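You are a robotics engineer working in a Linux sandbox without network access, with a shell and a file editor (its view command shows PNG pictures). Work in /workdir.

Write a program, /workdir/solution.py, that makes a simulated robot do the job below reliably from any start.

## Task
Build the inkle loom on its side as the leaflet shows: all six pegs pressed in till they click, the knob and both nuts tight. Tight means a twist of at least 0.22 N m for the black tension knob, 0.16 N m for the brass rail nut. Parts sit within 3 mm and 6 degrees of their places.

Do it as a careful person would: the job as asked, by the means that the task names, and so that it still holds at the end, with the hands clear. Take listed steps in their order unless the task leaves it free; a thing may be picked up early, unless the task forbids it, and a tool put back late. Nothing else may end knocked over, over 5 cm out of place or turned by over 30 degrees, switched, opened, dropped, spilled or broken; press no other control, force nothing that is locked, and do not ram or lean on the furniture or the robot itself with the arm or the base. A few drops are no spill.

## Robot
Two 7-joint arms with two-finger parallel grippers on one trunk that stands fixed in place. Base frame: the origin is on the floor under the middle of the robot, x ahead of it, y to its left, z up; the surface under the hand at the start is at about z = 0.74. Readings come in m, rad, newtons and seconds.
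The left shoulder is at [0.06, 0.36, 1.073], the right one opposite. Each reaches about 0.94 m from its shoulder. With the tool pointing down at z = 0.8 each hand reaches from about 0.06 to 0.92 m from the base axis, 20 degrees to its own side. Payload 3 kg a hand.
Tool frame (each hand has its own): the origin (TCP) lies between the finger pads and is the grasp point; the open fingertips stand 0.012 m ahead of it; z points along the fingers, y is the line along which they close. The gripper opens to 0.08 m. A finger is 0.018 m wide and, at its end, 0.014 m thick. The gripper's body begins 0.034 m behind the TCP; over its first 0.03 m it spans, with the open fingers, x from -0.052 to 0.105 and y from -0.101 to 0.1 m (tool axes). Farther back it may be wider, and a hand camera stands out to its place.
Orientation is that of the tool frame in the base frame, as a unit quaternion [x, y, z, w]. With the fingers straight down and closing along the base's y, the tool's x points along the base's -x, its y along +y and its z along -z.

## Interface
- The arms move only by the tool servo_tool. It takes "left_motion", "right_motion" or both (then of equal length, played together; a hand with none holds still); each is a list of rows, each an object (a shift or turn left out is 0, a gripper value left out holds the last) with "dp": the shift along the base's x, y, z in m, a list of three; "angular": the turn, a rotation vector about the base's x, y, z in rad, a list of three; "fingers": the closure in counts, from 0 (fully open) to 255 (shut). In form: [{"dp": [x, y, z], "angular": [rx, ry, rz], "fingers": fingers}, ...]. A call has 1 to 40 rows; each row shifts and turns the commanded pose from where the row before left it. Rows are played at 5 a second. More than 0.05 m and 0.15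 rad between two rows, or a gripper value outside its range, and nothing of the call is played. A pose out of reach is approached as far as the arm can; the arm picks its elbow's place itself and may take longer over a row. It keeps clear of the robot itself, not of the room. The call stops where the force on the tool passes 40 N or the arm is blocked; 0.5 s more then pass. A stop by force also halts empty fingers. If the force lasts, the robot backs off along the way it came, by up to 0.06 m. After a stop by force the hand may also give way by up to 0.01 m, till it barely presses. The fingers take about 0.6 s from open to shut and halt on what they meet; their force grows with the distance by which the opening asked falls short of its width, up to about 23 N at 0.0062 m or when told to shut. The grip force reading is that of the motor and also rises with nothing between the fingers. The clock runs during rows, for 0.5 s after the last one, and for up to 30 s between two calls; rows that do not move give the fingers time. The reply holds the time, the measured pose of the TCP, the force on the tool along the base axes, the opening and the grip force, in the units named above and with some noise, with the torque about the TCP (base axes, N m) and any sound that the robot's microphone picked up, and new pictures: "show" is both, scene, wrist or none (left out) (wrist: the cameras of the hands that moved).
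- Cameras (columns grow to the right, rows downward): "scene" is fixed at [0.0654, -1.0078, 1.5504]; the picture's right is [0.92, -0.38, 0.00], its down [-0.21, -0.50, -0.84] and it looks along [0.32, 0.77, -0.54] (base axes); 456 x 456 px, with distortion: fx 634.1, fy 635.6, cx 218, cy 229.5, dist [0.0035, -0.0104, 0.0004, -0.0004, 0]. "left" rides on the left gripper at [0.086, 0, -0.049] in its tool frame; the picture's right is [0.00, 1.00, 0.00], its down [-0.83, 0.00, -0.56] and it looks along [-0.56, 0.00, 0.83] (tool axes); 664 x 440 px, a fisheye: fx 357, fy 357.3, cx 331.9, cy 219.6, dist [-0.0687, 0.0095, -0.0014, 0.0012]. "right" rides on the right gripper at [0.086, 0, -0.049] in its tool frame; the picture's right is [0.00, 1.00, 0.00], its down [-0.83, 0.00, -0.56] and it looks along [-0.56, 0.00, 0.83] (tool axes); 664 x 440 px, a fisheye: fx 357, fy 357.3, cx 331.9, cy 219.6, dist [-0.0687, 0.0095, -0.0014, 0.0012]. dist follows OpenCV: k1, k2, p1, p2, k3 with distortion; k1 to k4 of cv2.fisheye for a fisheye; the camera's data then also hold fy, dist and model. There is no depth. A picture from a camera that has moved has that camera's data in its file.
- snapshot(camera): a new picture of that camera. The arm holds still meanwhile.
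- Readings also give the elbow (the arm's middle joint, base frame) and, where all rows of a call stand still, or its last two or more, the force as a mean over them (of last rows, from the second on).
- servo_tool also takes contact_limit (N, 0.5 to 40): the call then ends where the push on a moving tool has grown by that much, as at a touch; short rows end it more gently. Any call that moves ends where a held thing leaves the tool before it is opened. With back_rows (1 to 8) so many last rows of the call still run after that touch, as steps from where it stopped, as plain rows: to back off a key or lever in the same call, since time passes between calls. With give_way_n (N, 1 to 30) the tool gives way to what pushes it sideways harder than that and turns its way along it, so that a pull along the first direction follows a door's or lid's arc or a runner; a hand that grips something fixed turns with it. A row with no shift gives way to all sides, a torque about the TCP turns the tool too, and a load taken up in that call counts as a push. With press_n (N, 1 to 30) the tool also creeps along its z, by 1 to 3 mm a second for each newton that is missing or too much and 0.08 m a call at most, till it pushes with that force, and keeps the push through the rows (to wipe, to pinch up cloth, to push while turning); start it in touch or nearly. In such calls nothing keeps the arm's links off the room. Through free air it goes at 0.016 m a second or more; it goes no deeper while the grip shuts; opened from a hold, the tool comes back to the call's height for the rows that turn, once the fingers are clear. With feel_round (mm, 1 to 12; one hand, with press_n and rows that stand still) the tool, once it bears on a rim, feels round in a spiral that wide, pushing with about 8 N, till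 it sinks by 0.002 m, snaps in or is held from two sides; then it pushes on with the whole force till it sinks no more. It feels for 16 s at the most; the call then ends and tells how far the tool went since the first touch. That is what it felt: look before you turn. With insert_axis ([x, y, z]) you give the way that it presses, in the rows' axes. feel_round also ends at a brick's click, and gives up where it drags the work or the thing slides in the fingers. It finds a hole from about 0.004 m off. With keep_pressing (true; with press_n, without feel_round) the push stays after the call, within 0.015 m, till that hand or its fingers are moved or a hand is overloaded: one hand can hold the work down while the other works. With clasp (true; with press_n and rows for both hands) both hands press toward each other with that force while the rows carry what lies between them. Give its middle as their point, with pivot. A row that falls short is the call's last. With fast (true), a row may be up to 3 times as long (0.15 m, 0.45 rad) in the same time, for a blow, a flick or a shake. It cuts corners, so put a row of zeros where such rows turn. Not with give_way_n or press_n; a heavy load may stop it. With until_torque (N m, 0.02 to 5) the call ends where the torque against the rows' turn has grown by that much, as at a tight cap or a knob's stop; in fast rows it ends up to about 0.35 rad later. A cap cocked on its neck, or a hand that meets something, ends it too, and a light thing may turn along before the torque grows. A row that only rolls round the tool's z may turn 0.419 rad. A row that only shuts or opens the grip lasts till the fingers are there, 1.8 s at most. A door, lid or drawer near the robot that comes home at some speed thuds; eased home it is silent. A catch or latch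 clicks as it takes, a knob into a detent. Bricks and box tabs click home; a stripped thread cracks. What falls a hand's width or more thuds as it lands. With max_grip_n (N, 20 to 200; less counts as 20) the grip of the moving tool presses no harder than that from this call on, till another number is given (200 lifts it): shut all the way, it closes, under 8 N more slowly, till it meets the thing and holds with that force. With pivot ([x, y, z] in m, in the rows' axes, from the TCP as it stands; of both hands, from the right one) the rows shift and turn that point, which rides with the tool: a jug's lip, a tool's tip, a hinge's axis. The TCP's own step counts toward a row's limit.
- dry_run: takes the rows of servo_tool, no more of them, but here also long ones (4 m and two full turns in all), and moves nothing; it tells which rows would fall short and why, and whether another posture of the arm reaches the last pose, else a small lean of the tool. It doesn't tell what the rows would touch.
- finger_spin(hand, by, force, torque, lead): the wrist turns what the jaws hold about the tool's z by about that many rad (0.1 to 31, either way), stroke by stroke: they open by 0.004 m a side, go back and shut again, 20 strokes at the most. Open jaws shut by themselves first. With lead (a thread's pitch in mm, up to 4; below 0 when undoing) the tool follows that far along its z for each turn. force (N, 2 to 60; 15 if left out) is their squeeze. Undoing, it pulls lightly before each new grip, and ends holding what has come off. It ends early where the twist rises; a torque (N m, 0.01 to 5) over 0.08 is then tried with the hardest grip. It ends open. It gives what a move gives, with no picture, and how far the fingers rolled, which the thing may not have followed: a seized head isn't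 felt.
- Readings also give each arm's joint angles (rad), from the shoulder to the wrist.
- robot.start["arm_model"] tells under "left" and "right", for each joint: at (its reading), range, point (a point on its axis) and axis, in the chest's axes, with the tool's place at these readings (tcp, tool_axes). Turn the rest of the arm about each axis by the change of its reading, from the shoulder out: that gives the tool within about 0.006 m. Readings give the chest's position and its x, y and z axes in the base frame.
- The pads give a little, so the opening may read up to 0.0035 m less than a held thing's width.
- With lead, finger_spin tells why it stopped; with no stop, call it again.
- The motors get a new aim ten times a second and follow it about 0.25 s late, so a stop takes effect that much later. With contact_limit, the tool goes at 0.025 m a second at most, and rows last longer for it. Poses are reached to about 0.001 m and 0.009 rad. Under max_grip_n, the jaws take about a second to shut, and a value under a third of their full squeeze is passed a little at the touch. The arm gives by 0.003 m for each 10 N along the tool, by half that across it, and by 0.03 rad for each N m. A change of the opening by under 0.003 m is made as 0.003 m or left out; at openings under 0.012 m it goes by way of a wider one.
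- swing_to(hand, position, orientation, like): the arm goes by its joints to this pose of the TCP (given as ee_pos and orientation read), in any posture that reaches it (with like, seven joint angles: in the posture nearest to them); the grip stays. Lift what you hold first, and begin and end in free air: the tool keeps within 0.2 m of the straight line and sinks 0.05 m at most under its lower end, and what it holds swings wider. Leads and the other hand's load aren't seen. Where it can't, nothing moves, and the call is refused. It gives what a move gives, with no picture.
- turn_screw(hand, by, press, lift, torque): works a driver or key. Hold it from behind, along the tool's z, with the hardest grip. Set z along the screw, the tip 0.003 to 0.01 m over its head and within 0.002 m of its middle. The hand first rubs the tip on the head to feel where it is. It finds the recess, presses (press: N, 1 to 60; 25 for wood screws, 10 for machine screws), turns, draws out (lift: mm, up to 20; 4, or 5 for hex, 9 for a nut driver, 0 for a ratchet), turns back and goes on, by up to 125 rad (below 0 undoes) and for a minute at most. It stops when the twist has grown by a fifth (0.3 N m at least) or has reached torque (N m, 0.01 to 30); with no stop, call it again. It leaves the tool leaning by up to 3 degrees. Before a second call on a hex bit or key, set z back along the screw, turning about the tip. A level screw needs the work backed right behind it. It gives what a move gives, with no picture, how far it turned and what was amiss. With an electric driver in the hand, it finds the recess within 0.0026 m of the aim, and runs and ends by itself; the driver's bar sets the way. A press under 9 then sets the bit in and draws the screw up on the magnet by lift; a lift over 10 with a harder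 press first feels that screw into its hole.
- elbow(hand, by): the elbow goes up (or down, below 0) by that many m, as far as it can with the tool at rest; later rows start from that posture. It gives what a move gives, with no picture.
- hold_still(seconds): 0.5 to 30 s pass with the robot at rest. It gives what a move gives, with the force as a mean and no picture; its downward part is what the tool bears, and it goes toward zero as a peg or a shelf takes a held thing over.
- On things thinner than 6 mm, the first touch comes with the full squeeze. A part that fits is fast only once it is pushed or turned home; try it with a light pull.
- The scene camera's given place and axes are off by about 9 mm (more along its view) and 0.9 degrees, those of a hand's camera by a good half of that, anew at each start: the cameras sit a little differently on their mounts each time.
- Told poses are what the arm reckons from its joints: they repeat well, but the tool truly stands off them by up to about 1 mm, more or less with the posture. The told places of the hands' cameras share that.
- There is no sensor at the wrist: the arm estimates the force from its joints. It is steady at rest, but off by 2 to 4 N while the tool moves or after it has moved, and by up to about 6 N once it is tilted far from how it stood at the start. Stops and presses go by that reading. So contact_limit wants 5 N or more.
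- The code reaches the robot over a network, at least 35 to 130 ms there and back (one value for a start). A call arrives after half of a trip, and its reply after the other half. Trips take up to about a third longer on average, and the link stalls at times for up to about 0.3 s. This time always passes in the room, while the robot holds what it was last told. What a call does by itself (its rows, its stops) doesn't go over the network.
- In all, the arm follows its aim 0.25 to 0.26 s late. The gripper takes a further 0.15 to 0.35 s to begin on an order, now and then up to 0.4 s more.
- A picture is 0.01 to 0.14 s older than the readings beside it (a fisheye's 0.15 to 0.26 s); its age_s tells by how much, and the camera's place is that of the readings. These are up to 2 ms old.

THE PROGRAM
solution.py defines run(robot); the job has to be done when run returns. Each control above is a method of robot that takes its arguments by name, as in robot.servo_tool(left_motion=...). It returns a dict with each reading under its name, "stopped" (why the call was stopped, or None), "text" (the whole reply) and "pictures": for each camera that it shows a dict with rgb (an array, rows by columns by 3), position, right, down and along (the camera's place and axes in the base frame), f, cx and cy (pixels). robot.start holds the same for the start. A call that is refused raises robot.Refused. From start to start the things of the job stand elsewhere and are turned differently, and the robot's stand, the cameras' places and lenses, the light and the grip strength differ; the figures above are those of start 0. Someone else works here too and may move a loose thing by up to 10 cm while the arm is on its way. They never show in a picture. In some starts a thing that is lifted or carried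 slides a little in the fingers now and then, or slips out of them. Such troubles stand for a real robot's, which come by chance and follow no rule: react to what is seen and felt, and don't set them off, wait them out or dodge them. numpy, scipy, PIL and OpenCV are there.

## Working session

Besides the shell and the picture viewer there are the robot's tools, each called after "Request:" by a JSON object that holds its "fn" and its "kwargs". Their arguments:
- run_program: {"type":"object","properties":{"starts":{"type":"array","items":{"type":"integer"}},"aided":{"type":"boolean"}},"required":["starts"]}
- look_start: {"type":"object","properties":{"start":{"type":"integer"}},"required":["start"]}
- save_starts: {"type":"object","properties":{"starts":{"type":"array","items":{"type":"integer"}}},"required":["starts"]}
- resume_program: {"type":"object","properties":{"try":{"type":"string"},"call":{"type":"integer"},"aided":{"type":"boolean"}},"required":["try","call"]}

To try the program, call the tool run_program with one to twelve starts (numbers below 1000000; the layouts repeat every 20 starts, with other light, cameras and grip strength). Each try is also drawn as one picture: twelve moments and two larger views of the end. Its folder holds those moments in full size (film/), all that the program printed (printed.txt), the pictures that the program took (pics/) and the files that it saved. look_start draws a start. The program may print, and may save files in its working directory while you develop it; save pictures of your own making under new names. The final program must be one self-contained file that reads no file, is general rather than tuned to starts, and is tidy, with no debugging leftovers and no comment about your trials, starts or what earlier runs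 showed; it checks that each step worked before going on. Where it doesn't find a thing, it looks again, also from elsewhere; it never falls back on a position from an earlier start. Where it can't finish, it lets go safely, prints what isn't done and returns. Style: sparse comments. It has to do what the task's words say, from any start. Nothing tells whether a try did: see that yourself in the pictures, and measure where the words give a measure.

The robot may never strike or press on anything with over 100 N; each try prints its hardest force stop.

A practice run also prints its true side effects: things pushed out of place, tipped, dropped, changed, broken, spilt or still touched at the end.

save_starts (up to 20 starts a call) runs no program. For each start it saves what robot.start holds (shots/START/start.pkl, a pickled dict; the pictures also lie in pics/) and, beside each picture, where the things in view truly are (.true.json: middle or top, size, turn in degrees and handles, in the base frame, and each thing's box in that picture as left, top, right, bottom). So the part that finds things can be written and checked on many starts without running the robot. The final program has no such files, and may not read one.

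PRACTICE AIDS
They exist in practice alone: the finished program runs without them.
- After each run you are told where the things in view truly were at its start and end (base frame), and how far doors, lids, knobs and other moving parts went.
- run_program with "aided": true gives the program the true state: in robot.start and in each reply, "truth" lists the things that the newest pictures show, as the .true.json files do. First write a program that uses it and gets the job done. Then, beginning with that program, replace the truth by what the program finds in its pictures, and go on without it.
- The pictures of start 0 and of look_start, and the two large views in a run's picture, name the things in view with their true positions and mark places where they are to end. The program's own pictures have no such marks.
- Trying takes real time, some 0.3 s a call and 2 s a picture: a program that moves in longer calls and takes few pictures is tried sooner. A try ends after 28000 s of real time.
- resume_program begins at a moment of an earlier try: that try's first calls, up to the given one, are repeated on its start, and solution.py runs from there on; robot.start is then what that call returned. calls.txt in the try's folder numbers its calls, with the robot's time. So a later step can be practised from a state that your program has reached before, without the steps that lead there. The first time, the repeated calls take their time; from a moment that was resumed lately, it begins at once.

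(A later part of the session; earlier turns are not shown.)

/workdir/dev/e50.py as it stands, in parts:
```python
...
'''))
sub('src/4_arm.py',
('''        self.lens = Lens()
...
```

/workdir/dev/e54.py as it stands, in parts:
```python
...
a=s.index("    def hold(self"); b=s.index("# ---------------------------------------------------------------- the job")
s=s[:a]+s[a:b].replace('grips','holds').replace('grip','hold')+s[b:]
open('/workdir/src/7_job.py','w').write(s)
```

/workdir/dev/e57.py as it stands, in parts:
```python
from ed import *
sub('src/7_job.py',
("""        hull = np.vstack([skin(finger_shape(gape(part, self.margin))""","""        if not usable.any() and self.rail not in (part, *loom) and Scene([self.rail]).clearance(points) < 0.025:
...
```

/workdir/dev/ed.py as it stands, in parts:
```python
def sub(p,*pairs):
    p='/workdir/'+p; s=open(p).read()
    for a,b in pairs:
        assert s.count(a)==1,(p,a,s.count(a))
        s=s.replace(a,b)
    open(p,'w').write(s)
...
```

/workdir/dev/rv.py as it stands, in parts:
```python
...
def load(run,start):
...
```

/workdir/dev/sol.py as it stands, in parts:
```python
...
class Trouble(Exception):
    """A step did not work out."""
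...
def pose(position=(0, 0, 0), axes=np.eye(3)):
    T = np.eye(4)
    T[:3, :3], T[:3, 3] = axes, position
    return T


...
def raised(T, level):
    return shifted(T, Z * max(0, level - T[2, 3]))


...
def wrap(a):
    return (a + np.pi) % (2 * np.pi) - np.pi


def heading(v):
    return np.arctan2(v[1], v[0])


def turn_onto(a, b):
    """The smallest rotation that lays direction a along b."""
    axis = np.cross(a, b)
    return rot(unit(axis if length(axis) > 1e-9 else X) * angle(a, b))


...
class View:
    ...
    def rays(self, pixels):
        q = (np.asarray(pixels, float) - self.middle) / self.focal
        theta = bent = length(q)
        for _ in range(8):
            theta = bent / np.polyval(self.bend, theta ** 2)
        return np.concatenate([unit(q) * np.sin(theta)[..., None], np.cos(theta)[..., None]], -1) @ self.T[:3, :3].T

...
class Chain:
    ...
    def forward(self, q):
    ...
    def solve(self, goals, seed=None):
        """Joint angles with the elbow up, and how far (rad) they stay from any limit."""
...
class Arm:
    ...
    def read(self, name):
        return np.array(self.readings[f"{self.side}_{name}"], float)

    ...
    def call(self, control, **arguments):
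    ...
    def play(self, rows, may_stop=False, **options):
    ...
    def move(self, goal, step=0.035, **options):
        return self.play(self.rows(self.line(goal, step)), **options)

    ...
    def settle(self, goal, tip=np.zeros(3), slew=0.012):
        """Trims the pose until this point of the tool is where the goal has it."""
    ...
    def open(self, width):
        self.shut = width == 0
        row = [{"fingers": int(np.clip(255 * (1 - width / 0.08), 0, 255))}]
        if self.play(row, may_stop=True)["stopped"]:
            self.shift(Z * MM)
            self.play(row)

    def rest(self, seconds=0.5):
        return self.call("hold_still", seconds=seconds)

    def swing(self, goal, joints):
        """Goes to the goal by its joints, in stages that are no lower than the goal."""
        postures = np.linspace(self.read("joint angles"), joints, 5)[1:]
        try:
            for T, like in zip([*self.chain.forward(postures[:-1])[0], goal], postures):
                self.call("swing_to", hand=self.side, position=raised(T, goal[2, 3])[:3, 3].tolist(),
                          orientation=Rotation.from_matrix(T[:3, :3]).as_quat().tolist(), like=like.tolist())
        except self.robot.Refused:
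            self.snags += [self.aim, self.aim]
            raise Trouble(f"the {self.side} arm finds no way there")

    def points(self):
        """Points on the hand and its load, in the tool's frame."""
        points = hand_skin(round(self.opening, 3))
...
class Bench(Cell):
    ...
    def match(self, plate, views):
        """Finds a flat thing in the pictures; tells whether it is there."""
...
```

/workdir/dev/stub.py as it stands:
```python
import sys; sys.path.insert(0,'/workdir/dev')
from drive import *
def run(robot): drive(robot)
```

View /workdir/dev/a.png

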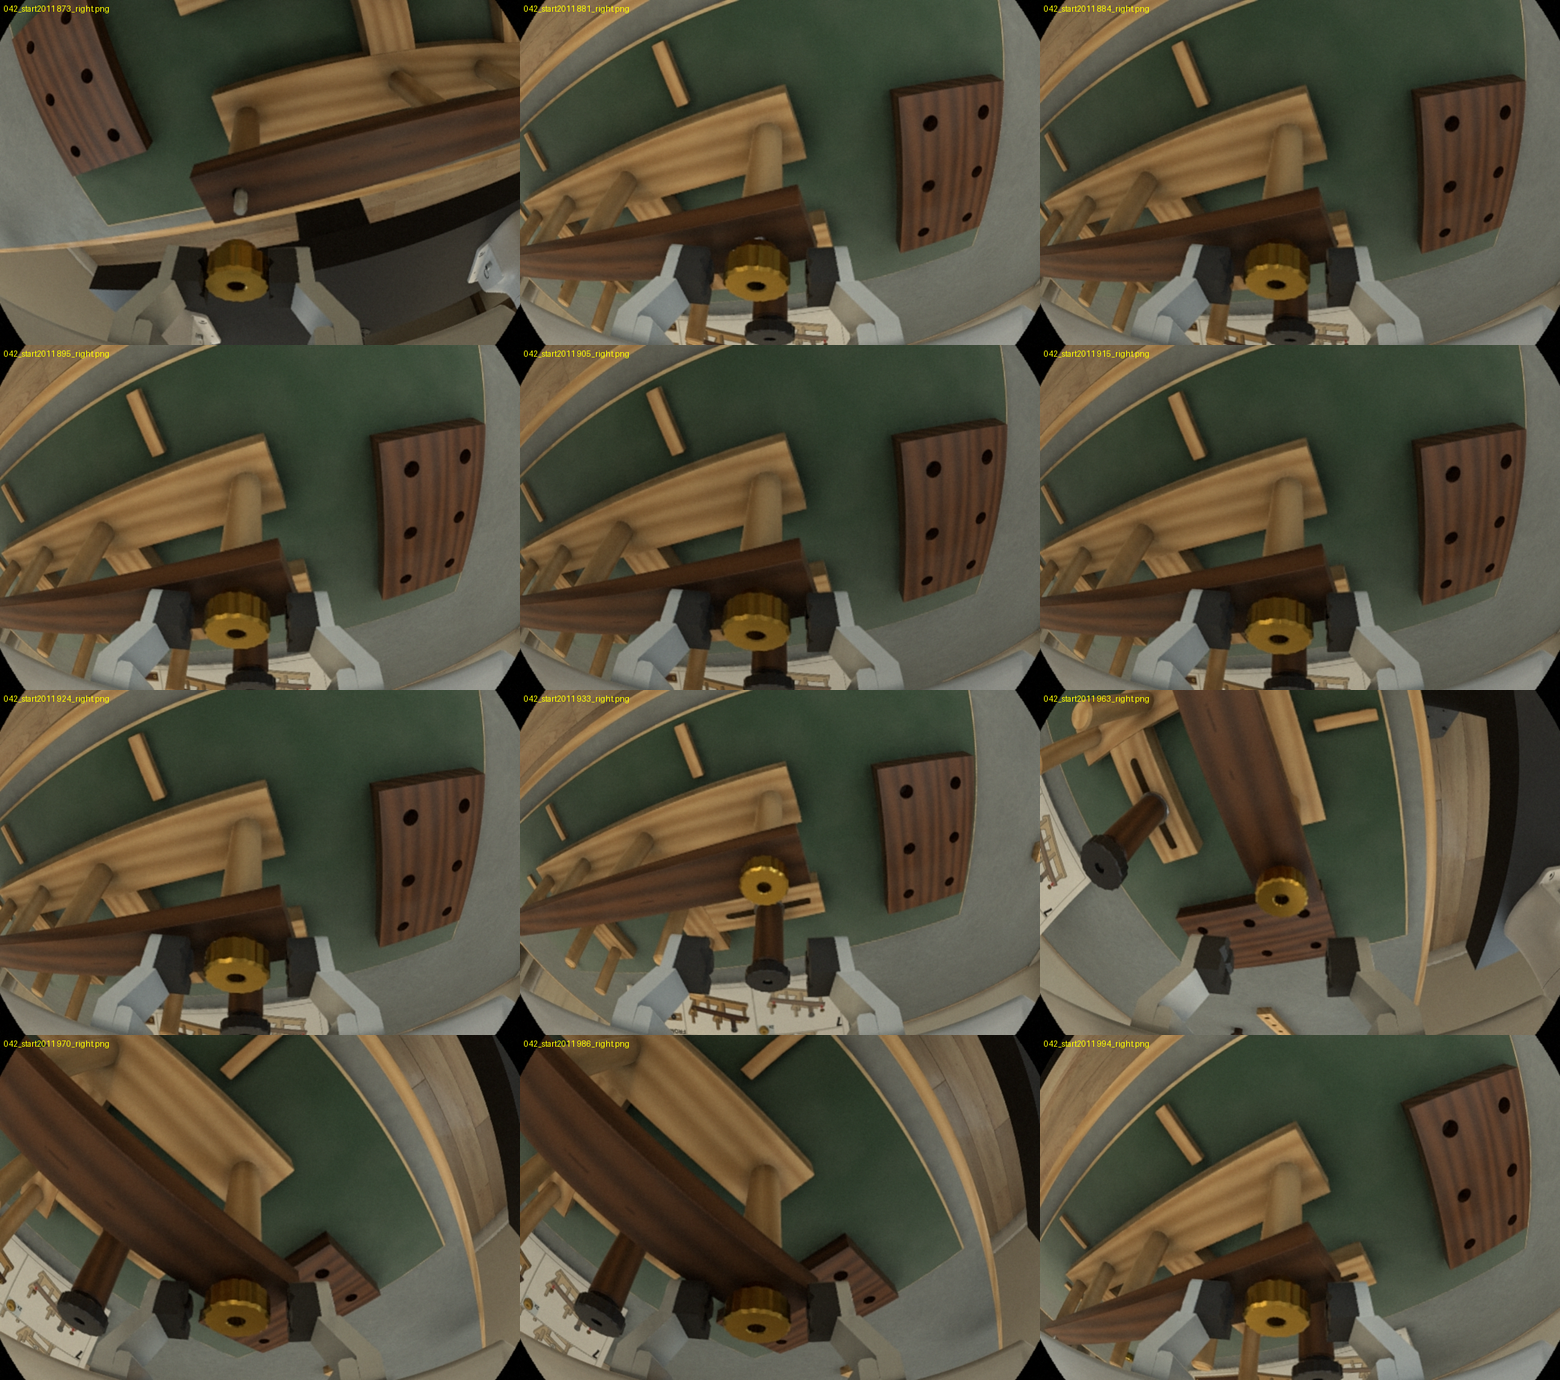

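```bash
cd /workdir; cp solution.py dev/final_042.py; cp -r src src_042; cat dev/drive.py | sed -n 1,60p
```

```text
import sys,os,pickle,time,traceback,json; sys.path.insert(0,'/workdir/dev')
import numpy as np, sol
from sol import *
np.set_printoptions(precision=1,suppress=True,linewidth=200)
LOG=open('log.txt','w',buffering=1)
def log(*a): print(*a,file=LOG)
S={'depth':0,'n':0,'pic':0,'truth':[],'job':None}
NAMES={'peg':'warp peg','washer':'steel loom washer','sleeve':'dark tension sleeve','knob':'black tension knob','nut':'brass rail nut','rail':'dark side rail','frame':'loom frame','holder':'warp peg holder'}
MID={'peg':(0,0,-45.5),'knob':(0,0,-3),'nut':(0,0,-3),'frame':(0,71,42.5),'holder':(0,0,-9)}
def err(t):
    c=apply(t.T,np.array(MID.get(t.shape.name,(0,0,0)))*MM)
    L=[x for x in S['truth'] if x['name']==NAMES.get(t.shape.name)]
    if not L: return ''
    x=min(L,key=lambda x:length(c-x['centre']))
    return 'err%s tilt %.1f/%s'%((c-x['centre'])*1000,np.degrees(angle(t.axis,Z)),x['tilt'])
class Spy:
    def __init__(s,robot): s.r=robot; s.start=robot.start; s.Refused=robot.Refused
    def __getattr__(s,n):
        def f(**k):
            key=[x for x in k if x.endswith('_motion')]
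            if n=='servo_tool' and S.get('drop') is not None and len(key)==1 and getattr(S['job'],key[0][:-7]).load:
                rows=k[key[0]]; S['drop']-=len(rows)+2
                if S['drop']<0:
                    keep=rows[:max(1,len(rows)+S['drop'])]; S['drop']=None
                    r=s.r.servo_tool(**dict(k,**{key[0]:keep})); s.r.servo_tool(**{key[0]:[{'fingers':40}]}); S['n']+=2
                    log('INJECTED DROP',getattr(S['job'],key[0][:-7]).load.shape.name,np.array(r[key[0][:-7]+'_ee_pos'])*1000,'#%d'%S['n'])
                    k={key[0]:[{'fingers':255}]}
            r=getattr(s.r,n)(**k); S['n']+=1
            if n=='snapshot': S['picture']=r['pictures'][k['camera']]; S['truth']=r.get('truth') or []; S['pic']+=1
            ind=' '*S['depth']
            if n=='dry_run':
                if 'fall short' in r['text']: log(ind,'DRY',r['text'][:200])
                return r
            h=k.get('hand') or ('left' if 'left_motion' in k else 'right')
            extra=[l for l in r['text'].split('\n') if l.startswith(('heard','fingers rolled','strokes'))]
            shut=k.get(h+'_motion',[{}])[0].get('fingers')==255
            if n!='snapshot' and (shut or r.get('stopped') or extra or S.get('loud')):
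                log(ind,'#%d'%S['n'],n,h,np.array(r[h+'_ee_pos'])*1000,'F',r[h+'_wrist_force'],'Tz',r[h+'_torque'][2],'w',r[h+'_width'],(r['stopped'] or '').replace('the force on the tool changed by as much as was asked','touch')[:70].split(';')[0],*extra)
            return r
        return f
def short(a):
    if isinstance(a,Thing): return a.shape.name
    if isinstance(a,Arm): return a.side
    if isinstance(a,Grasp): return '%s yaw%.2f pitch%.2f lean%.2f local%s m%.2f'%(a.arm.side,heading(np.cross(a.hand[:3,1],Z)),np.arcsin(a.hand[2,0]),a.lean,a.local[:3,3]*1000,a.merit)
    if isinstance(a,Seat): return str(a.at)
    if isinstance(a,(float,np.floating)): return '%.3f'%a
    if isinstance(a,(bool,np.bool_,int)): return str(a)
    return ''
def spy_on(cls,name,loud=False):
    if not hasattr(cls,name): return
    orig=getattr(cls,name)
    def f(self,*a,**k):
        log(' '*S['depth']+name,*[x for x in map(short,a) if x],'[#%d p%d t%d]'%(S['n'],S['pic'],S['job'].left.readings['t'])); S['depth']+=1; was=S.get('loud'); S['loud']=loud or was
        try:
            r=orig(self,*a,**k)
            if r is not None and short(r) and not isinstance(r,Arm): log(' '*S['depth']+'->',short(r))
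            return r
        except Trouble as e:
            if not getattr(e,'told',0): log(' '*S['depth']+'TROUBLE',e,'[#%d p%d]'%(S['n'],S['pic'])); e.told=1
            raise
```

```bash
cd /workdir; cp dev/stub.py solution.py
```

```text
(no output)
```

Request:
{"fn": "run_program", "kwargs": {"starts": [2004,2011], "aided": true}}

```text
start 2004: the program ran to its end; ended at 1782 s after 1075 calls; force stops 0; side effects: none; picture: runs/043_start2004/film.png
truly, at the start (base frame, m): loom frame middle [0.571, 0.127, 0.812], turned -90.0 degrees; steel loom washer middle [0.475, -0.123, 0.758], turned -90.0 degrees; dark tension sleeve middle [0.482, -0.287, 0.754], turned 179.0 degrees; dark side rail middle [0.385, -0.001, 0.762], turned 80.0 degrees; warp peg middle [0.485, 0.452, 0.801], turned -90.0 degrees; warp peg middle [0.485, 0.397, 0.801], turned -90.0 degrees; warp peg middle [0.545, 0.452, 0.801], turned -90.0 degrees; warp peg middle [0.545, 0.397, 0.801], turned -90.0 degrees; warp peg middle [0.605, 0.452, 0.801], turned -90.0 degrees; warp peg middle [0.605, 0.397, 0.801], turned -90.0 degrees; black tension knob middle [0.654, -0.212, 0.758], turned 119.0 degrees; brass rail nut middle [0.676, -0.147, 0.758], turned 100.0 degrees; brass rail nut middle [0.541, -0.157, 0.758], turned 88.0 degrees; warp peg holder middle [0.545, 0.424, 0.759], turned -90.0 degrees; loom leaflet middle [0.888, 0.129, 0.873], turned -92.0 degrees; green project board middle [0.535, 0.127, 0.748], turned -90.0 degrees
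truly, at the end (base frame, m): loom frame middle [0.558, 0.135, 0.812], turned -94.0 degrees; steel loom washer middle [0.609, 0.257, 0.77], turned -94.0 degrees; dark tension sleeve middle [0.609, 0.257, 0.807], turned 1.0 degrees; dark side rail middle [0.487, 0.14, 0.855], turned 86.0 degrees; warp peg middle [0.635, 0.164, 0.803], turned -94.0 degrees; warp peg middle [0.623, 0.0, 0.803], turned -94.0 degrees; warp peg middle [0.483, 0.075, 0.803], turned -109.0 degrees; warp peg middle [0.56, 0.004, 0.802], turned -94.0 degrees; warp peg middle [0.49, 0.174, 0.803], turned -93.0 degrees; warp peg middle [0.572, 0.169, 0.803], turned -94.0 degrees; black tension knob middle [0.609, 0.256, 0.85], turned 104.0 degrees; brass rail nut middle [0.476, -0.02, 0.869], turned 75.0 degrees; brass rail nut middle [0.499, 0.299, 0.869], turned 121.0 degrees; warp peg holder middle [0.545, 0.424, 0.759], turned -90.0 degrees
Trying again, as the left arm finds no way there.
Trying again, as the nut slipped out of the fingers.
The loom is built.

start 2011: the program ran to its end; ended at 1921 s after 1147 calls; force stops 0; side effects: none; picture: runs/043_start2011/film.png
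truly, at the start (base frame, m): loom frame middle [0.492, -0.076, 0.812], turned -87.0 degrees; steel loom washer middle [0.425, -0.323, 0.758], turned -90.0 degrees; dark tension sleeve middle [0.626, -0.165, 0.785], turned -106.0 degrees; dark side rail middle [0.315, -0.023, 0.754], turned -90.0 degrees; warp peg middle [0.435, 0.252, 0.801], turned -90.0 degrees; warp peg middle [0.435, 0.197, 0.801], turned -90.0 degrees; warp peg middle [0.495, 0.252, 0.801], turned -90.0 degrees; warp peg middle [0.495, 0.197, 0.801], turned -90.0 degrees; warp peg middle [0.555, 0.252, 0.801], turned -90.0 degrees; warp peg middle [0.555, 0.197, 0.801], turned -90.0 degrees; black tension knob middle [0.468, -0.458, 0.75], turned 4.0 degrees; brass rail nut middle [0.522, -0.346, 0.758], turned -164.0 degrees; brass rail nut middle [0.607, -0.415, 0.758], turned -155.0 degrees; warp peg holder middle [0.495, 0.225, 0.759], turned -90.0 degrees; loom leaflet middle [0.797, -0.109, 0.873], turned -91.0 degrees; green project board middle [0.485, -0.073, 0.748], turned -90.0 degrees
truly, at the end (base frame, m): loom frame middle [0.484, -0.083, 0.812], turned -90.0 degrees; steel loom washer middle [0.526, 0.043, 0.77], turned -91.0 degrees; dark tension sleeve middle [0.525, 0.042, 0.807], turned -109.0 degrees; dark side rail middle [0.413, -0.084, 0.855], turned -90.0 degrees; warp peg middle [0.558, -0.047, 0.803], turned -93.0 degrees; warp peg middle [0.558, -0.212, 0.803], turned -92.0 degrees; warp peg middle [0.495, -0.047, 0.803], turned -92.0 degrees; warp peg middle [0.495, -0.212, 0.802], turned -92.0 degrees; warp peg middle [0.413, -0.048, 0.803], turned -45.0 degrees; warp peg middle [0.413, -0.148, 0.803], turned -167.0 degrees; black tension knob middle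 [0.525, 0.043, 0.85], turned 127.0 degrees; brass rail nut middle [0.412, 0.077, 0.869], turned 177.0 degrees; brass rail nut middle [0.413, -0.243, 0.869], turned -176.0 degrees; swift arm middle [0.58, 0.642, 0.748], turned -90.0 degrees; swift knob middle [0.69, 0.567, 0.757], turned -90.0 degrees
Trying again, as the peg slipped out of the fingers.
Trying again, as the washer slipped out of the fingers.
The loom is built.
```

```bash
cd /workdir; cp dev/final_042.py solution.py; grep -n -E "finger_spin|gauge nut|-> |^screw|tighten" runs/043_start2011/log.txt | sed -n '/screw_on nut/,$p' | cut -c1-200 | head -70; grep -n -B12 -A3 "finds no way" runs/043_start2004/log.txt | cut -c1-260 | head -80
```

```text
436:screw_on nut (-160, 0) [#919 p106 t1238]
445:    -> True
458:  #982 finger_spin right [415.   82.4 881.2] F [-1.1, -1.3, 0.3] Tz -0.01 w 0.0362  fingers rolled: 12.566 strokes: 5
459: gauge nut (-160, 0) [#984 p113 t1351]
462:  -> 3.513
463:  #988 finger_spin right [413.3  80.2 879.4] F [-1.1, -0.4, 0.9] Tz -0.07 w 0.0362  fingers rolled: 12.566 strokes: 5
464: gauge nut (-160, 0) [#990 p114 t1406]
467:  -> 1.255
468:  #992 finger_spin right [413.   78.8 876.2] F [-1.6, -1.8, 0.6] Tz -0.16 w 0.0362  fingers rolled: 12.566 strokes: 5
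469: gauge nut (-160, 0) [#994 p115 t1460]
472:  -> -0.649
473:  #995 finger_spin right [413.2  79.2 878.1] F [-2.4, -1.8, -0.9] Tz -0.06 w 0.0371  fingers rolled: 12.566 strokes: 5
474: gauge nut (-160, 0) [#997 p116 t1526]
477:  -> -0.619
478:  #999 finger_spin right [412.7  78.7 876.3] F [-0.3, -1.3, -0.1] Tz -0.02 w 0.036 the twist at the wrist rose to the torque asked for fingers rolled: 1.239 strokes: 3
479: gauge nut (-160, 0) [#1001 p117 t1553]
482:  -> -0.102
483: tighten right nut (-160, 0) [#1007 p117 t1558]
509: gauge nut (-160, 0) [#1036 p126 t1583]
512:  -> -0.159
513:screw_on nut (160, 0) [#1036 p126 t1583]
518:    -> True
529:  #1089 finger_spin right [ 413.3 -241.6  879.3] F [-2.2, -2.4, 0.7] Tz -0.01 w 0.0362  fingers rolled: 12.566 strokes: 5
530: gauge nut (160, 0) [#1091 p133 t1694]
533:  -> 3.146
534:  #1094 finger_spin right [ 413.4 -241.4  877.5] F [-0.8, -2.5, 1.5] Tz 0.11 w 0.0362  fingers rolled: 12.566 strokes: 5
535: gauge nut (160, 0) [#1096 p134 t1747]
538:  -> 1.086
539:  #1098 finger_spin right [ 413.4 -241.6  876.3] F [-0.9, -1.8, 1.2] Tz -0.11 w 0.0362  fingers rolled: 12.566 strokes: 5
540: gauge nut (160, 0) [#1100 p135 t1799]
543:  -> -0.490
544:  #1105 finger_spin right [ 413.6 -242.3  875.7] F [-1.5, -1.0, -0.2] Tz -0.1 w 0.0365  fingers rolled: 12.566 strokes: 7
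545: gauge nut (160, 0) [#1107 p136 t1870]
548:  -> -0.773
549:  #1112 finger_spin right [ 413.2 -242.8  876.5] F [-1.3, -1.4, 0.1] Tz -0.07 w 0.0371 the twist at the wrist rose to the torque asked for fingers rolled: 1.152 strokes: 2
550: gauge nut (160, 0) [#1114 p137 t1890]
553:  -> -0.666
554: tighten right nut (160, 0) [#1115 p137 t1891]
580: gauge nut (160, 0) [#1144 p146 t1917]
583:  -> -1.157
352-    recognise nut q0.80 [ 540.4 -156.8  761.5] err[-0.6  0.2  0.5] tilt 0.0/0
353-    recognise nut q0.72 [ 675.2 -147.3  761.4] err[-0.8 -0.3  0.4] tilt 0.0/0
354-    -> True
355-  pick nut left yaw2.62 pitch0.00 lean0.00 local[0. 0. 4.] m-0.09 [#777 p89 t1077]
356-   posture left [ 0.1  0.8  0.7  1.6 -0.5  0.9 -1.1] off [-0.6  0.2  0.7 -0.  -0.7  0.1  0.4] gap 0.215
357-   posture left [ 0.2  1.   0.9  1.5 -0.9  1.  -2.4] off [-0.6  0.2  0.9 -0.1 -0.9  0.2  0.4] gap 0.165
358-   fit nut q0.86 moved [ 1.5  1.4 -1.1] turn [ 0.  0. -0.] err[ 0.9  1.5 -0.6] tilt 0.0/0 p91
359-   q nut 0.86
360-   q nut 0.86
361-    #805 servo_tool left [ 541.4 -155.4  763.9] F [2.1, 0.9, 1.7] Tz -0.24 w 0.0228 
362- engage left (-160, 0) [#806 p91 t1119]
363-  swing [#810 p91 t1125]
364:   TROUBLE the left arm finds no way there [#811 p91]
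365-recover nut (-160, 0) [#811 p91 t1126]
366- find_plate frame [#811 p91 t1126]
367-  posture left [-0.6  0.1  1.   2.   0.1  1.6  0.4] off [-1.   0.   1.   0.  -0.1 -0.   0.1] gap 0.423
```

```bash
cd /workdir; sed -n 604,626p runs/042_start2004/calls.txt | tr '\n' ';'; echo; sed -n 805,815p runs/043_start2004/calls.txt | tr '\n' ';'; cat > solution.py <<'EOF'
import sys; sys.path.insert(0,'/workdir/dev')
import numpy as np, pickle
from sol import *
np.set_printoptions(precision=2,suppress=True,linewidth=200)
def run(robot):
    st=dict(robot.start)
    if 'arm_model' not in st: st['arm_model']=pickle.load(open('/workdir/shots/4/start.pkl','rb'))['arm_model']
    arms=[Arm(robot,s,st) for s in ('left','right')]
    arm=min(arms,key=lambda a:abs(a.T[1,3]))
    other=arms[arm is arms[0]]
    goal=arm.T
    print(arm.side,goal[:3,3],goal[:3,:3].round(2).tolist(),'other',other.T[:3,3],other.read('elbow'))
    q=arm.read('joint angles'); joints=arm.chain.solve([goal])[0][0]
    print('q',q,'want',joints,'range',arm.chain.low,arm.chain.high)
    postures=np.linspace(q,joints,5)[1:]
    for T,like in zip([*arm.chain.forward(postures[:-1])[0],goal],postures):
        T=raised(T,goal[2,3])
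        try:
            r=arm.call('swing_to',hand=arm.side,position=T[:3,3].tolist(),orientation=Rotation.from_matrix(T[:3,:3]).as_quat().tolist(),like=like.tolist())
            print('ok',T[:3,3],'like',like,'got',arm.read('joint angles'),arm.read('elbow'),r['stopped'])
        except robot.Refused as e:
            print('refused',T[:3,3],'like',like,e)
EOF
ls shots | head -30 | tr '\n' ' '
```

```text
604 697.9 s servo_tool;605 699.5 s servo_tool;606 701.8 s servo_tool;607 701.9 s dry_run;608 707.7 s servo_tool;609 708.7 s servo_tool;610 709.9 s swing_to;611 710.1 s dry_run;612 717.6 s servo_tool;613 718.4 s servo_tool;614 719.7 s swing_to;615 720.0 s dry_run;616 723.8 s servo_tool;617 724.6 s servo_tool;618 725.9 s swing_to;619 726.2 s dry_run;620 729.8 s servo_tool;621 730.6 s servo_tool;622 731.9 s swing_to;623 735.0 s swing_to;624 736.3 s swing_to;625 737.9 s swing_to;626 738.7 s servo_tool;
805 1117.5 s servo_tool;806 1119.2 s servo_tool;807 1121.0 s servo_tool;808 1121.1 s dry_run;809 1124.1 s servo_tool;810 1125.2 s servo_tool;811 1126.3 s swing_to;812 1126.8 s dry_run;813 1132.8 s servo_tool;814 1133.6 s servo_tool;815 1134.7 s hold_still;0 1 10 11 12 13 14 15 16 17 18 19 2 3 4 5 6 7 8 9 
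```

Request:
{"fn": "resume_program", "kwargs": {"try": "042_start2004", "call": 609, "aided": true}}

```text
start 2004: the program ran to its end; ended at 714 s after 4 calls; force stops 0; side effects: lm knob is still touched; picture: runs/044_start2004/film.png
truly, at the start (base frame, m): loom frame middle [0.571, 0.127, 0.812], turned -90.0 degrees; steel loom washer middle [0.475, -0.123, 0.758], turned -90.0 degrees; dark tension sleeve middle [0.482, -0.287, 0.754], turned 179.0 degrees; dark side rail middle [0.385, -0.001, 0.762], turned 80.0 degrees; warp peg middle [0.485, 0.452, 0.801], turned -90.0 degrees; warp peg middle [0.485, 0.397, 0.801], turned -90.0 degrees; warp peg middle [0.545, 0.452, 0.801], turned -90.0 degrees; warp peg middle [0.545, 0.397, 0.801], turned -90.0 degrees; warp peg middle [0.605, 0.452, 0.801], turned -90.0 degrees; warp peg middle [0.605, 0.397, 0.801], turned -90.0 degrees; black tension knob middle [0.654, -0.212, 0.758], turned 119.0 degrees; brass rail nut middle [0.676, -0.147, 0.758], turned 100.0 degrees; brass rail nut middle [0.541, -0.157, 0.758], turned 88.0 degrees; warp peg holder middle [0.545, 0.424, 0.759], turned -90.0 degrees; loom leaflet middle [0.888, 0.129, 0.873], turned -92.0 degrees; green project board middle [0.535, 0.127, 0.748], turned -90.0 degrees
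truly, at the end (base frame, m): loom frame middle [0.568, 0.13, 0.812], turned -89.0 degrees; steel loom washer middle [0.608, 0.256, 0.77], turned -87.0 degrees; dark tension sleeve middle [0.607, 0.255, 0.807], turned 3.0 degrees; dark side rail middle [0.385, -0.001, 0.762], turned 80.0 degrees; warp peg middle [0.641, 0.165, 0.803], turned -108.0 degrees; warp peg middle [0.643, 0.001, 0.803], turned -89.0 degrees; warp peg middle [0.497, 0.064, 0.803], turned -89.0 degrees; warp peg middle [0.58, 0.0, 0.803], turned -90.0 degrees; warp peg middle [0.496, 0.164, 0.803], turned -90.0 degrees; warp peg middle [0.579, 0.165, 0.803], turned -90.0 degrees; black tension knob middle [0.474, -0.182, 0.952], turned -63.0 degrees; brass rail nut middle [0.676, -0.147, 0.758], turned 100.0 degrees; brass rail nut middle [0.541, -0.157, 0.758], turned 88.0 degrees; green project board middle [0.535, 0.127, 0.748], turned -90.0 degrees; warp peg holder middle [0.545, 0.424, 0.759], turned -90.0 degrees; swift arm middle [0.63, 0.842, 0.748], turned -90.0 degrees
right [ 0.47 -0.18  0.96] [[0.97, 0.25, -0.01], [0.25, -0.97, -0.0], [-0.01, -0.0, -1.0]] other [0.36 0.64 1.03] [-0.05  0.43  1.37]
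q [-1.38  0.52  1.79  2.48 -0.66  0.91 -2.51] want [ 0.4  -0.12  0.    2.52  0.    0.75 -3.  ] range [-2.86 -1.73 -2.86  0.1  -2.86 -0.58 -3.65] [2.86 1.73 2.86 3.04 2.86 3.12 2.08]
ok [ 0.44 -0.18  0.96] like [-0.94  0.36  1.34  2.49 -0.49  0.87 -2.63] got [-1.29  0.56  1.77  2.43 -0.58  1.17 -2.54] [ 0.18 -0.49  1.35] None
refused [ 0.43 -0.2   0.96] like [-0.49  0.2   0.89  2.5  -0.33  0.83 -2.75] it found no way there; nothing moved
refused [ 0.45 -0.2   0.96] like [-0.04  0.04  0.45  2.51 -0.16  0.79 -2.88] it found no way there; nothing moved
ok [ 0.47 -0.18  0.96] like [ 0.4  -0.12  0.    2.52  0.    0.75 -3.  ] got [ 0.37 -0.12  0.03  2.52  0.01  0.76 -3.  ] [ 0.1  -0.34  1.4 ] None
```

Request:
{"fn": "resume_program", "kwargs": {"try": "043_start2004", "call": 810, "aided": true}}

```text
start 2004: the program ran to its end; ended at 1131 s after 4 calls; force stops 0; side effects: lm thumb1 is still touched; picture: runs/045_start2004/film.png
truly, at the start (base frame, m): loom frame middle [0.571, 0.127, 0.812], turned -90.0 degrees; steel loom washer middle [0.475, -0.123, 0.758], turned -90.0 degrees; dark tension sleeve middle [0.482, -0.287, 0.754], turned 179.0 degrees; dark side rail middle [0.385, -0.001, 0.762], turned 80.0 degrees; warp peg middle [0.485, 0.452, 0.801], turned -90.0 degrees; warp peg middle [0.485, 0.397, 0.801], turned -90.0 degrees; warp peg middle [0.545, 0.452, 0.801], turned -90.0 degrees; warp peg middle [0.545, 0.397, 0.801], turned -90.0 degrees; warp peg middle [0.605, 0.452, 0.801], turned -90.0 degrees; warp peg middle [0.605, 0.397, 0.801], turned -90.0 degrees; black tension knob middle [0.654, -0.212, 0.758], turned 119.0 degrees; brass rail nut middle [0.676, -0.147, 0.758], turned 100.0 degrees; brass rail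 nut middle [0.541, -0.157, 0.758], turned 88.0 degrees; warp peg holder middle [0.545, 0.424, 0.759], turned -90.0 degrees; loom leaflet middle [0.888, 0.129, 0.873], turned -92.0 degrees; green project board middle [0.535, 0.127, 0.748], turned -90.0 degrees
truly, at the end (base frame, m): loom frame middle [0.56, 0.131, 0.812], turned -93.0 degrees; steel loom washer middle [0.608, 0.255, 0.77], turned -92.0 degrees; dark tension sleeve middle [0.608, 0.255, 0.807], turned 2.0 degrees; dark side rail middle [0.489, 0.136, 0.855], turned 87.0 degrees; warp peg middle [0.636, 0.163, 0.803], turned -93.0 degrees; warp peg middle [0.628, -0.002, 0.803], turned -93.0 degrees; warp peg middle [0.486, 0.07, 0.803], turned -108.0 degrees; warp peg middle [0.565, 0.001, 0.803], turned -93.0 degrees; warp peg middle [0.491, 0.17, 0.803], turned -92.0 degrees; warp peg middle [0.573, 0.166, 0.803], turned -93.0 degrees; black tension knob middle [0.608, 0.254, 0.85], turned 105.0 degrees; brass rail nut middle [0.676, -0.147, 0.758], turned 100.0 degrees; brass rail nut middle [0.497, 0.294, 0.956], turned 118.0 degrees; warp peg holder middle [0.545, 0.424, 0.759], turned -90.0 degrees; green project board middle [0.535, 0.127, 0.748], turned -90.0 degrees; loom leaflet middle [0.888, 0.129, 0.873], turned -92.0 degrees
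left [0.5  0.29 0.96] [[1.0, 0.0, 0.0], [0.0, -1.0, -0.0], [0.0, 0.0, -1.0]] other [ 0.36 -0.64  1.03] [ 0.04 -0.33  1.4 ]
q [-1.76  0.43  1.9   2.53 -0.56  0.84 -2.58] want [ 0.15 -0.15  0.    2.56  0.    0.73 -2.99] range [-2.86 -1.73 -2.86  0.1  -2.86 -0.58 -3.65] [2.86 1.73 2.86 3.04 2.86 3.12 2.08]
ok [0.47 0.29 0.96] like [-1.29  0.29  1.42  2.54 -0.42  0.81 -2.68] got [-1.66  0.49  1.85  2.48 -0.53  1.09 -2.58] [0.13 0.49 1.36] None
refused [0.46 0.31 0.96] like [-0.81  0.14  0.95  2.54 -0.28  0.78 -2.79] it found no way there; nothing moved
refused [0.48 0.31 0.96] like [-0.33 -0.    0.47  2.55 -0.14  0.76 -2.89] it found no way there; nothing moved
ok [0.5  0.29 0.96] like [ 0.15 -0.15  0.    2.56  0.    0.73 -2.99] got [ 0.14 -0.15  0.    2.56 -0.    0.73 -2.99] [0.1  0.35 1.4 ] None
```

```bash
cd /workdir; cp dev/final_042.py solution.py; python - <<'EOF'
import glob,re,collections
C=collections.defaultdict(collections.Counter); long=[]
for f in sorted(glob.glob('runs/0[2-4]*/log.txt')):
    part=None;n=0;seq=[]
    for l in open(f):
        m=re.match(r'screw_on (\w+)',l)
        if m: part=m.group(1);n=0;seq=[]
        if 'finger_spin' in l:
            n+=1; seq.append(re.search(r'rolled: ([\d.-]+)',l).group(1)[:4]+('!' if 'twist' in l else ''))
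        m=re.match(r'  -> ([-\d.]+)',l)
        if m and seq: seq[-1]+='(%.1f)'%float(m.group(1))
        if l.startswith(' tighten') or 'not tight' in l:
            C[part][n]+=1
            if n>5: long.append((f,part,seq))
            seq=[]
for p in C: print(p,sorted(C[p].items()))
for x in long[-25:]: print(x[0][5:-8],x[1],' '.join(x[2]))
EOF
for d in runs/042_* runs/028_*; do echo -n "$d $(grep -c finger_spin $d/calls.txt); "; done
```

```text
knob [(1, 3), (4, 92)]
nut [(4, 157), (5, 14), (6, 3), (7, 2), (8, 2)]
029_start1016 nut 12.5(3.3) 12.5(1.1) 12.5(-0.8) 12.5(-0.8) 12.5(-0.9) 1.99!(-0.8)
029_start1017 nut 12.5(3.4) 12.5(1.6) 12.5(-0.4) 10.6(-0.8) 12.3(-0.9) 12.5(-0.7) 6.66!(-0.6)
029_start1017 nut 12.5(3.2) 12.5(1.1) 12.5(-0.9) 12.5(-0.3) 12.5(-0.4) 12.5(-0.4) 9.16!(-0.1)
037_start139 nut 12.5(2.9) 12.5(1.1) 12.5(-1.1) 5.63(-0.6) 12.5(-0.3) 7.48(0.4) 7.29(0.4) 3.52!(-0.9)
040_start141 nut 12.5(3.4) 12.5(1.3) 12.5(-0.7) 8.62(-0.7) 6.38(-0.3) 4.74!(-0.6)
040_start179 nut 12.5(3.4) 12.5(1.5) 12.5(-0.6) 12.5(-0.7) 12.5(-0.6) 12.5(-0.7) 12.5(-0.6) 0.45!(-0.4)
040_start188 nut 12.5(3.6) 12.5(1.7) 12.5(-0.4) 12.5(-0.4) 12.5(-0.5) 10.2!(0.1)
runs/042_start2000 12; runs/042_start2001 12; runs/042_start2002 15; runs/042_start2003 12; runs/042_start2004 12; runs/042_start2005 12; runs/042_start2006 12; runs/042_start2007 12; runs/042_start2008 13; runs/042_start2009 12; runs/042_start2010 12; runs/042_start2011 22; runs/028_start1000 12; runs/028_start1001 12; runs/028_start1002 12; runs/028_start1003 12; runs/028_start1004 0; runs/028_start1005 13; runs/028_start1006 12; runs/028_start1007 12; runs/028_start1008 13; runs/028_start1009 12; runs/028_start1010 12; runs/028_start1011 12; 
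```

```bash
cd /workdir; cat > solution.py <<'EOF'
import sys; sys.path.insert(0,'/workdir/dev')
import numpy as np, pickle
from sol import *
np.set_printoptions(precision=2,suppress=True,linewidth=200)
def run(robot):
    st=dict(robot.start)
    if 'arm_model' not in st: st['arm_model']=pickle.load(open('/workdir/shots/4/start.pkl','rb'))['arm_model']
    arm=Arm(robot,'right',st); home=arm.T
    def nut(r):
        return [(np.round(x['centre'],4).tolist(),x.get('turn')) for x in r.get('truth',[]) if 'rail nut' in x['name'] and x['centre'][2]>.8]
    for force in (15,25,15,25,25,15,25,25):
        r=arm.call('finger_spin',hand='right',by=2*np.pi,lead=1.0,torque=0.2,force=force)
        print(force,r['stopped'],[l for l in r['text'].split('\n') if l.startswith(('heard','fingers rolled','strokes'))])
        arm.settle(pose(home[:3,3],turn_onto(arm.T[:3,2],-Z)@arm.T[:3,:3]))
    arm.move(home)
    for tq in (0.16,0.2,0.24,0.28,0.16,0.2,0.24):
        arm.open(0); r0=arm.rest(0.5); y0=heading(arm.T[:3,1])
        r=arm.play([{'angular':[0,0,-0.03]}]*20,may_stop=True,until_torque=tq)
        r1=arm.rest(0.5)
        print(tq,'grip',r0['right_finger_force'],'turned %.2f'%wrap(heading(arm.T[:3,1])-y0),(r['stopped'] or '')[:50],'Tz',r0['right_torque'][2],r['right_torque'][2],r1['right_torque'][2])
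        arm.open(0.036); r2=arm.rest(0.5); print('   open Tz',r2['right_torque'][2]); arm.move(home)
EOF
```

```text
(no output)
```

Request:
{"fn": "resume_program", "kwargs": {"try": "042_start2011", "call": 840, "aided": true}}

```text
start 2011: the program ran to its end; ended at 1578 s after 73 calls; force stops 0; side effects: none; picture: runs/046_start2011/film.png
truly, at the start (base frame, m): loom frame middle [0.492, -0.076, 0.812], turned -87.0 degrees; steel loom washer middle [0.425, -0.323, 0.758], turned -90.0 degrees; dark tension sleeve middle [0.626, -0.165, 0.785], turned -106.0 degrees; dark side rail middle [0.315, -0.023, 0.754], turned -90.0 degrees; warp peg middle [0.435, 0.252, 0.801], turned -90.0 degrees; warp peg middle [0.435, 0.197, 0.801], turned -90.0 degrees; warp peg middle [0.495, 0.252, 0.801], turned -90.0 degrees; warp peg middle [0.495, 0.197, 0.801], turned -90.0 degrees; warp peg middle [0.555, 0.252, 0.801], turned -90.0 degrees; warp peg middle [0.555, 0.197, 0.801], turned -90.0 degrees; black tension knob middle [0.468, -0.458, 0.75], turned 4.0 degrees; brass rail nut middle [0.522, -0.346, 0.758], turned -164.0 degrees; brass rail nut middle [0.607, -0.415, 0.758], turned -155.0 degrees; warp peg holder middle [0.495, 0.225, 0.759], turned -90.0 degrees; loom leaflet middle [0.797, -0.109, 0.873], turned -91.0 degrees; green project board middle [0.485, -0.073, 0.748], turned -90.0 degrees
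truly, at the end (base frame, m): loom frame middle [0.488, -0.078, 0.812], turned -89.0 degrees; steel loom washer middle [0.528, 0.047, 0.77], turned -88.0 degrees; dark tension sleeve middle [0.528, 0.047, 0.807], turned -107.0 degrees; dark side rail middle [0.417, -0.079, 0.855], turned -89.0 degrees; warp peg middle [0.561, -0.042, 0.803], turned -92.0 degrees; warp peg middle [0.564, -0.207, 0.803], turned -92.0 degrees; warp peg middle [0.498, -0.043, 0.803], turned -92.0 degrees; warp peg middle [0.501, -0.208, 0.803], turned -92.0 degrees; warp peg middle [0.416, -0.044, 0.803], turned -76.0 degrees; warp peg middle [0.417, -0.144, 0.803], turned -166.0 degrees; black tension knob middle [0.528, 0.047, 0.85], turned -156.0 degrees; brass rail nut middle [0.414, 0.081, 0.869], turned 171.0 degrees; brass rail nut middle [0.607, -0.415, 0.758], turned -155.0 degrees; warp peg holder middle [0.495, 0.225, 0.759], turned -90.0 degrees; green project board middle [0.485, -0.073, 0.748], turned -90.0 degrees; swift arm middle [0.58, 0.642, 0.748], turned -90.0 degrees
15 None ['fingers rolled: 6.283', 'strokes: 3']
25 the twist at the wrist rose to the torque asked for ['fingers rolled: 1.798', 'strokes: 4']
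15 None ['fingers rolled: 6.283', 'strokes: 4']
25 the twist at the wrist rose to the torque asked for ['fingers rolled: 2.077', 'strokes: 5']
25 the twist at the wrist rose to the torque asked for ['fingers rolled: 0.017', 'strokes: 2']
15 None ['fingers rolled: 6.283', 'strokes: 4']
25 the twist at the wrist rose to the torque asked for ['fingers rolled: 0.017', 'strokes: 2']
25 the twist at the wrist rose to the torque asked for ['fingers rolled: 0.733', 'strokes: 2']
0.16 grip 26.9 turned -0.04 stopped in row 3 (right hand): the torque grew by  Tz -0.11 -0.02 0.06
   open Tz 0.12
0.2 grip 27.2 turned -0.60  Tz 0.06 0.26 0.18
   open Tz 0.07
0.24 grip 26.9 turned -0.09 stopped in row 4 (right hand): the torque grew by  Tz -0.09 -0.07 0.03
   open Tz 0.02
0.28 grip 27.0 turned -0.15 stopped in row 6 (right hand): the torque grew by  Tz -0.07 -0.05 0.01
   open Tz 0.03
0.16 grip 26.5 turned -0.08 stopped in row 4 (right hand): the torque grew by  Tz -0.11 -0.15 -0.09
   open Tz -0.04
0.2 grip 27.0 turned -0.45 stopped in row 16 (right hand): the torque grew by Tz -0.11 -0.12 -0.05
   open Tz -0.04
0.24 grip 26.8 turned -0.11 stopped in row 5 (right hand): the torque grew by  Tz -0.08 0.03 0.06
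   open Tz 0.08
```

```bash
cd /workdir; cp solution.py dev/probe_spin.py; cp dev/final_042.py solution.py
```

```text
(no output)
```

```bash
cd /workdir/dev; cat > e51.py <<'EOF'
from ed import *
sub('src/4_arm.py',
('''        """Goes to the goal by its joints, in stages that are no lower than the goal."""
''','''        """Goes to the goal by its joints, by way of such stages as it can take, none lower than the goal."""
'''),
('''        try:
            for T, like in zip([*self.chain.forward(postures[:-1])[0], goal], postures):
                self.call("swing_to", hand=self.side, position=raised(T, goal[2, 3])[:3, 3].tolist(),
                          orientation=Rotation.from_matrix(T[:3, :3]).as_quat().tolist(), like=like.tolist())
        except self.robot.Refused:
            self.snags += [self.aim, self.aim]
            raise Trouble(f"the {self.side} arm finds no way there")
''','''        for T, like in zip([*self.chain.forward(postures[:-1])[0], goal], postures):
            try:
                self.call("swing_to", hand=self.side, position=raised(T, goal[2, 3])[:3, 3].tolist(),
                          orientation=Rotation.from_matrix(T[:3, :3]).as_quat().tolist(), like=like.tolist())
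            except self.robot.Refused:
                if T is goal:
                    self.snags += [self.aim, self.aim]
                    raise Trouble(f"the {self.side} arm finds no way there")
'''))
sub('src/7_job.py',
('''        for _ in range(8):
            stopped = arm.call("finger_spin", hand=arm.side, by=4 * np.pi, lead=lead, torque=torque)["stopped"]
''','''        gap = seat.entry - seat.home
        for _ in range(8):
            # Near home the fingers squeeze harder, lest they slip before the twist is felt.
            stopped = arm.call("finger_spin", hand=arm.side, by=4 * np.pi, lead=lead, torque=torque,
                               force=25 if gap < 0.5 else 15)["stopped"]
'''))
EOF
python e51.py; cd ..; ./build.sh; awk 'length>120' dev/sol.py; cp dev/sol.py solution.py; diff dev/final_042.py solution.py; python -c "import solution"; rm -rf __pycache__
```

```text
864c864
<         """Goes to the goal by its joints, in stages that are no lower than the goal."""
---
>         """Goes to the goal by its joints, by way of such stages as it can take, none lower than the goal."""
866,867c866,867
<         try:
<             for T, like in zip([*self.chain.forward(postures[:-1])[0], goal], postures):
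---
>         for T, like in zip([*self.chain.forward(postures[:-1])[0], goal], postures):
>             try:
870,872c870,873
<         except self.robot.Refused:
<             self.snags += [self.aim, self.aim]
<             raise Trouble(f"the {self.side} arm finds no way there")
---
>             except self.robot.Refused:
>                 if T is goal:
>                     self.snags += [self.aim, self.aim]
>                     raise Trouble(f"the {self.side} arm finds no way there")
1697a1699
>         gap = seat.entry - seat.home
1699c1701,1703
<             stopped = arm.call("finger_spin", hand=arm.side, by=4 * np.pi, lead=lead, torque=torque)["stopped"]
---
>             # Near home the fingers squeeze harder, lest they slip before the twist is felt.
>             stopped = arm.call("finger_spin", hand=arm.side, by=4 * np.pi, lead=lead, torque=torque,
>                                force=25 if gap < 0.5 else 15)["stopped"]
```

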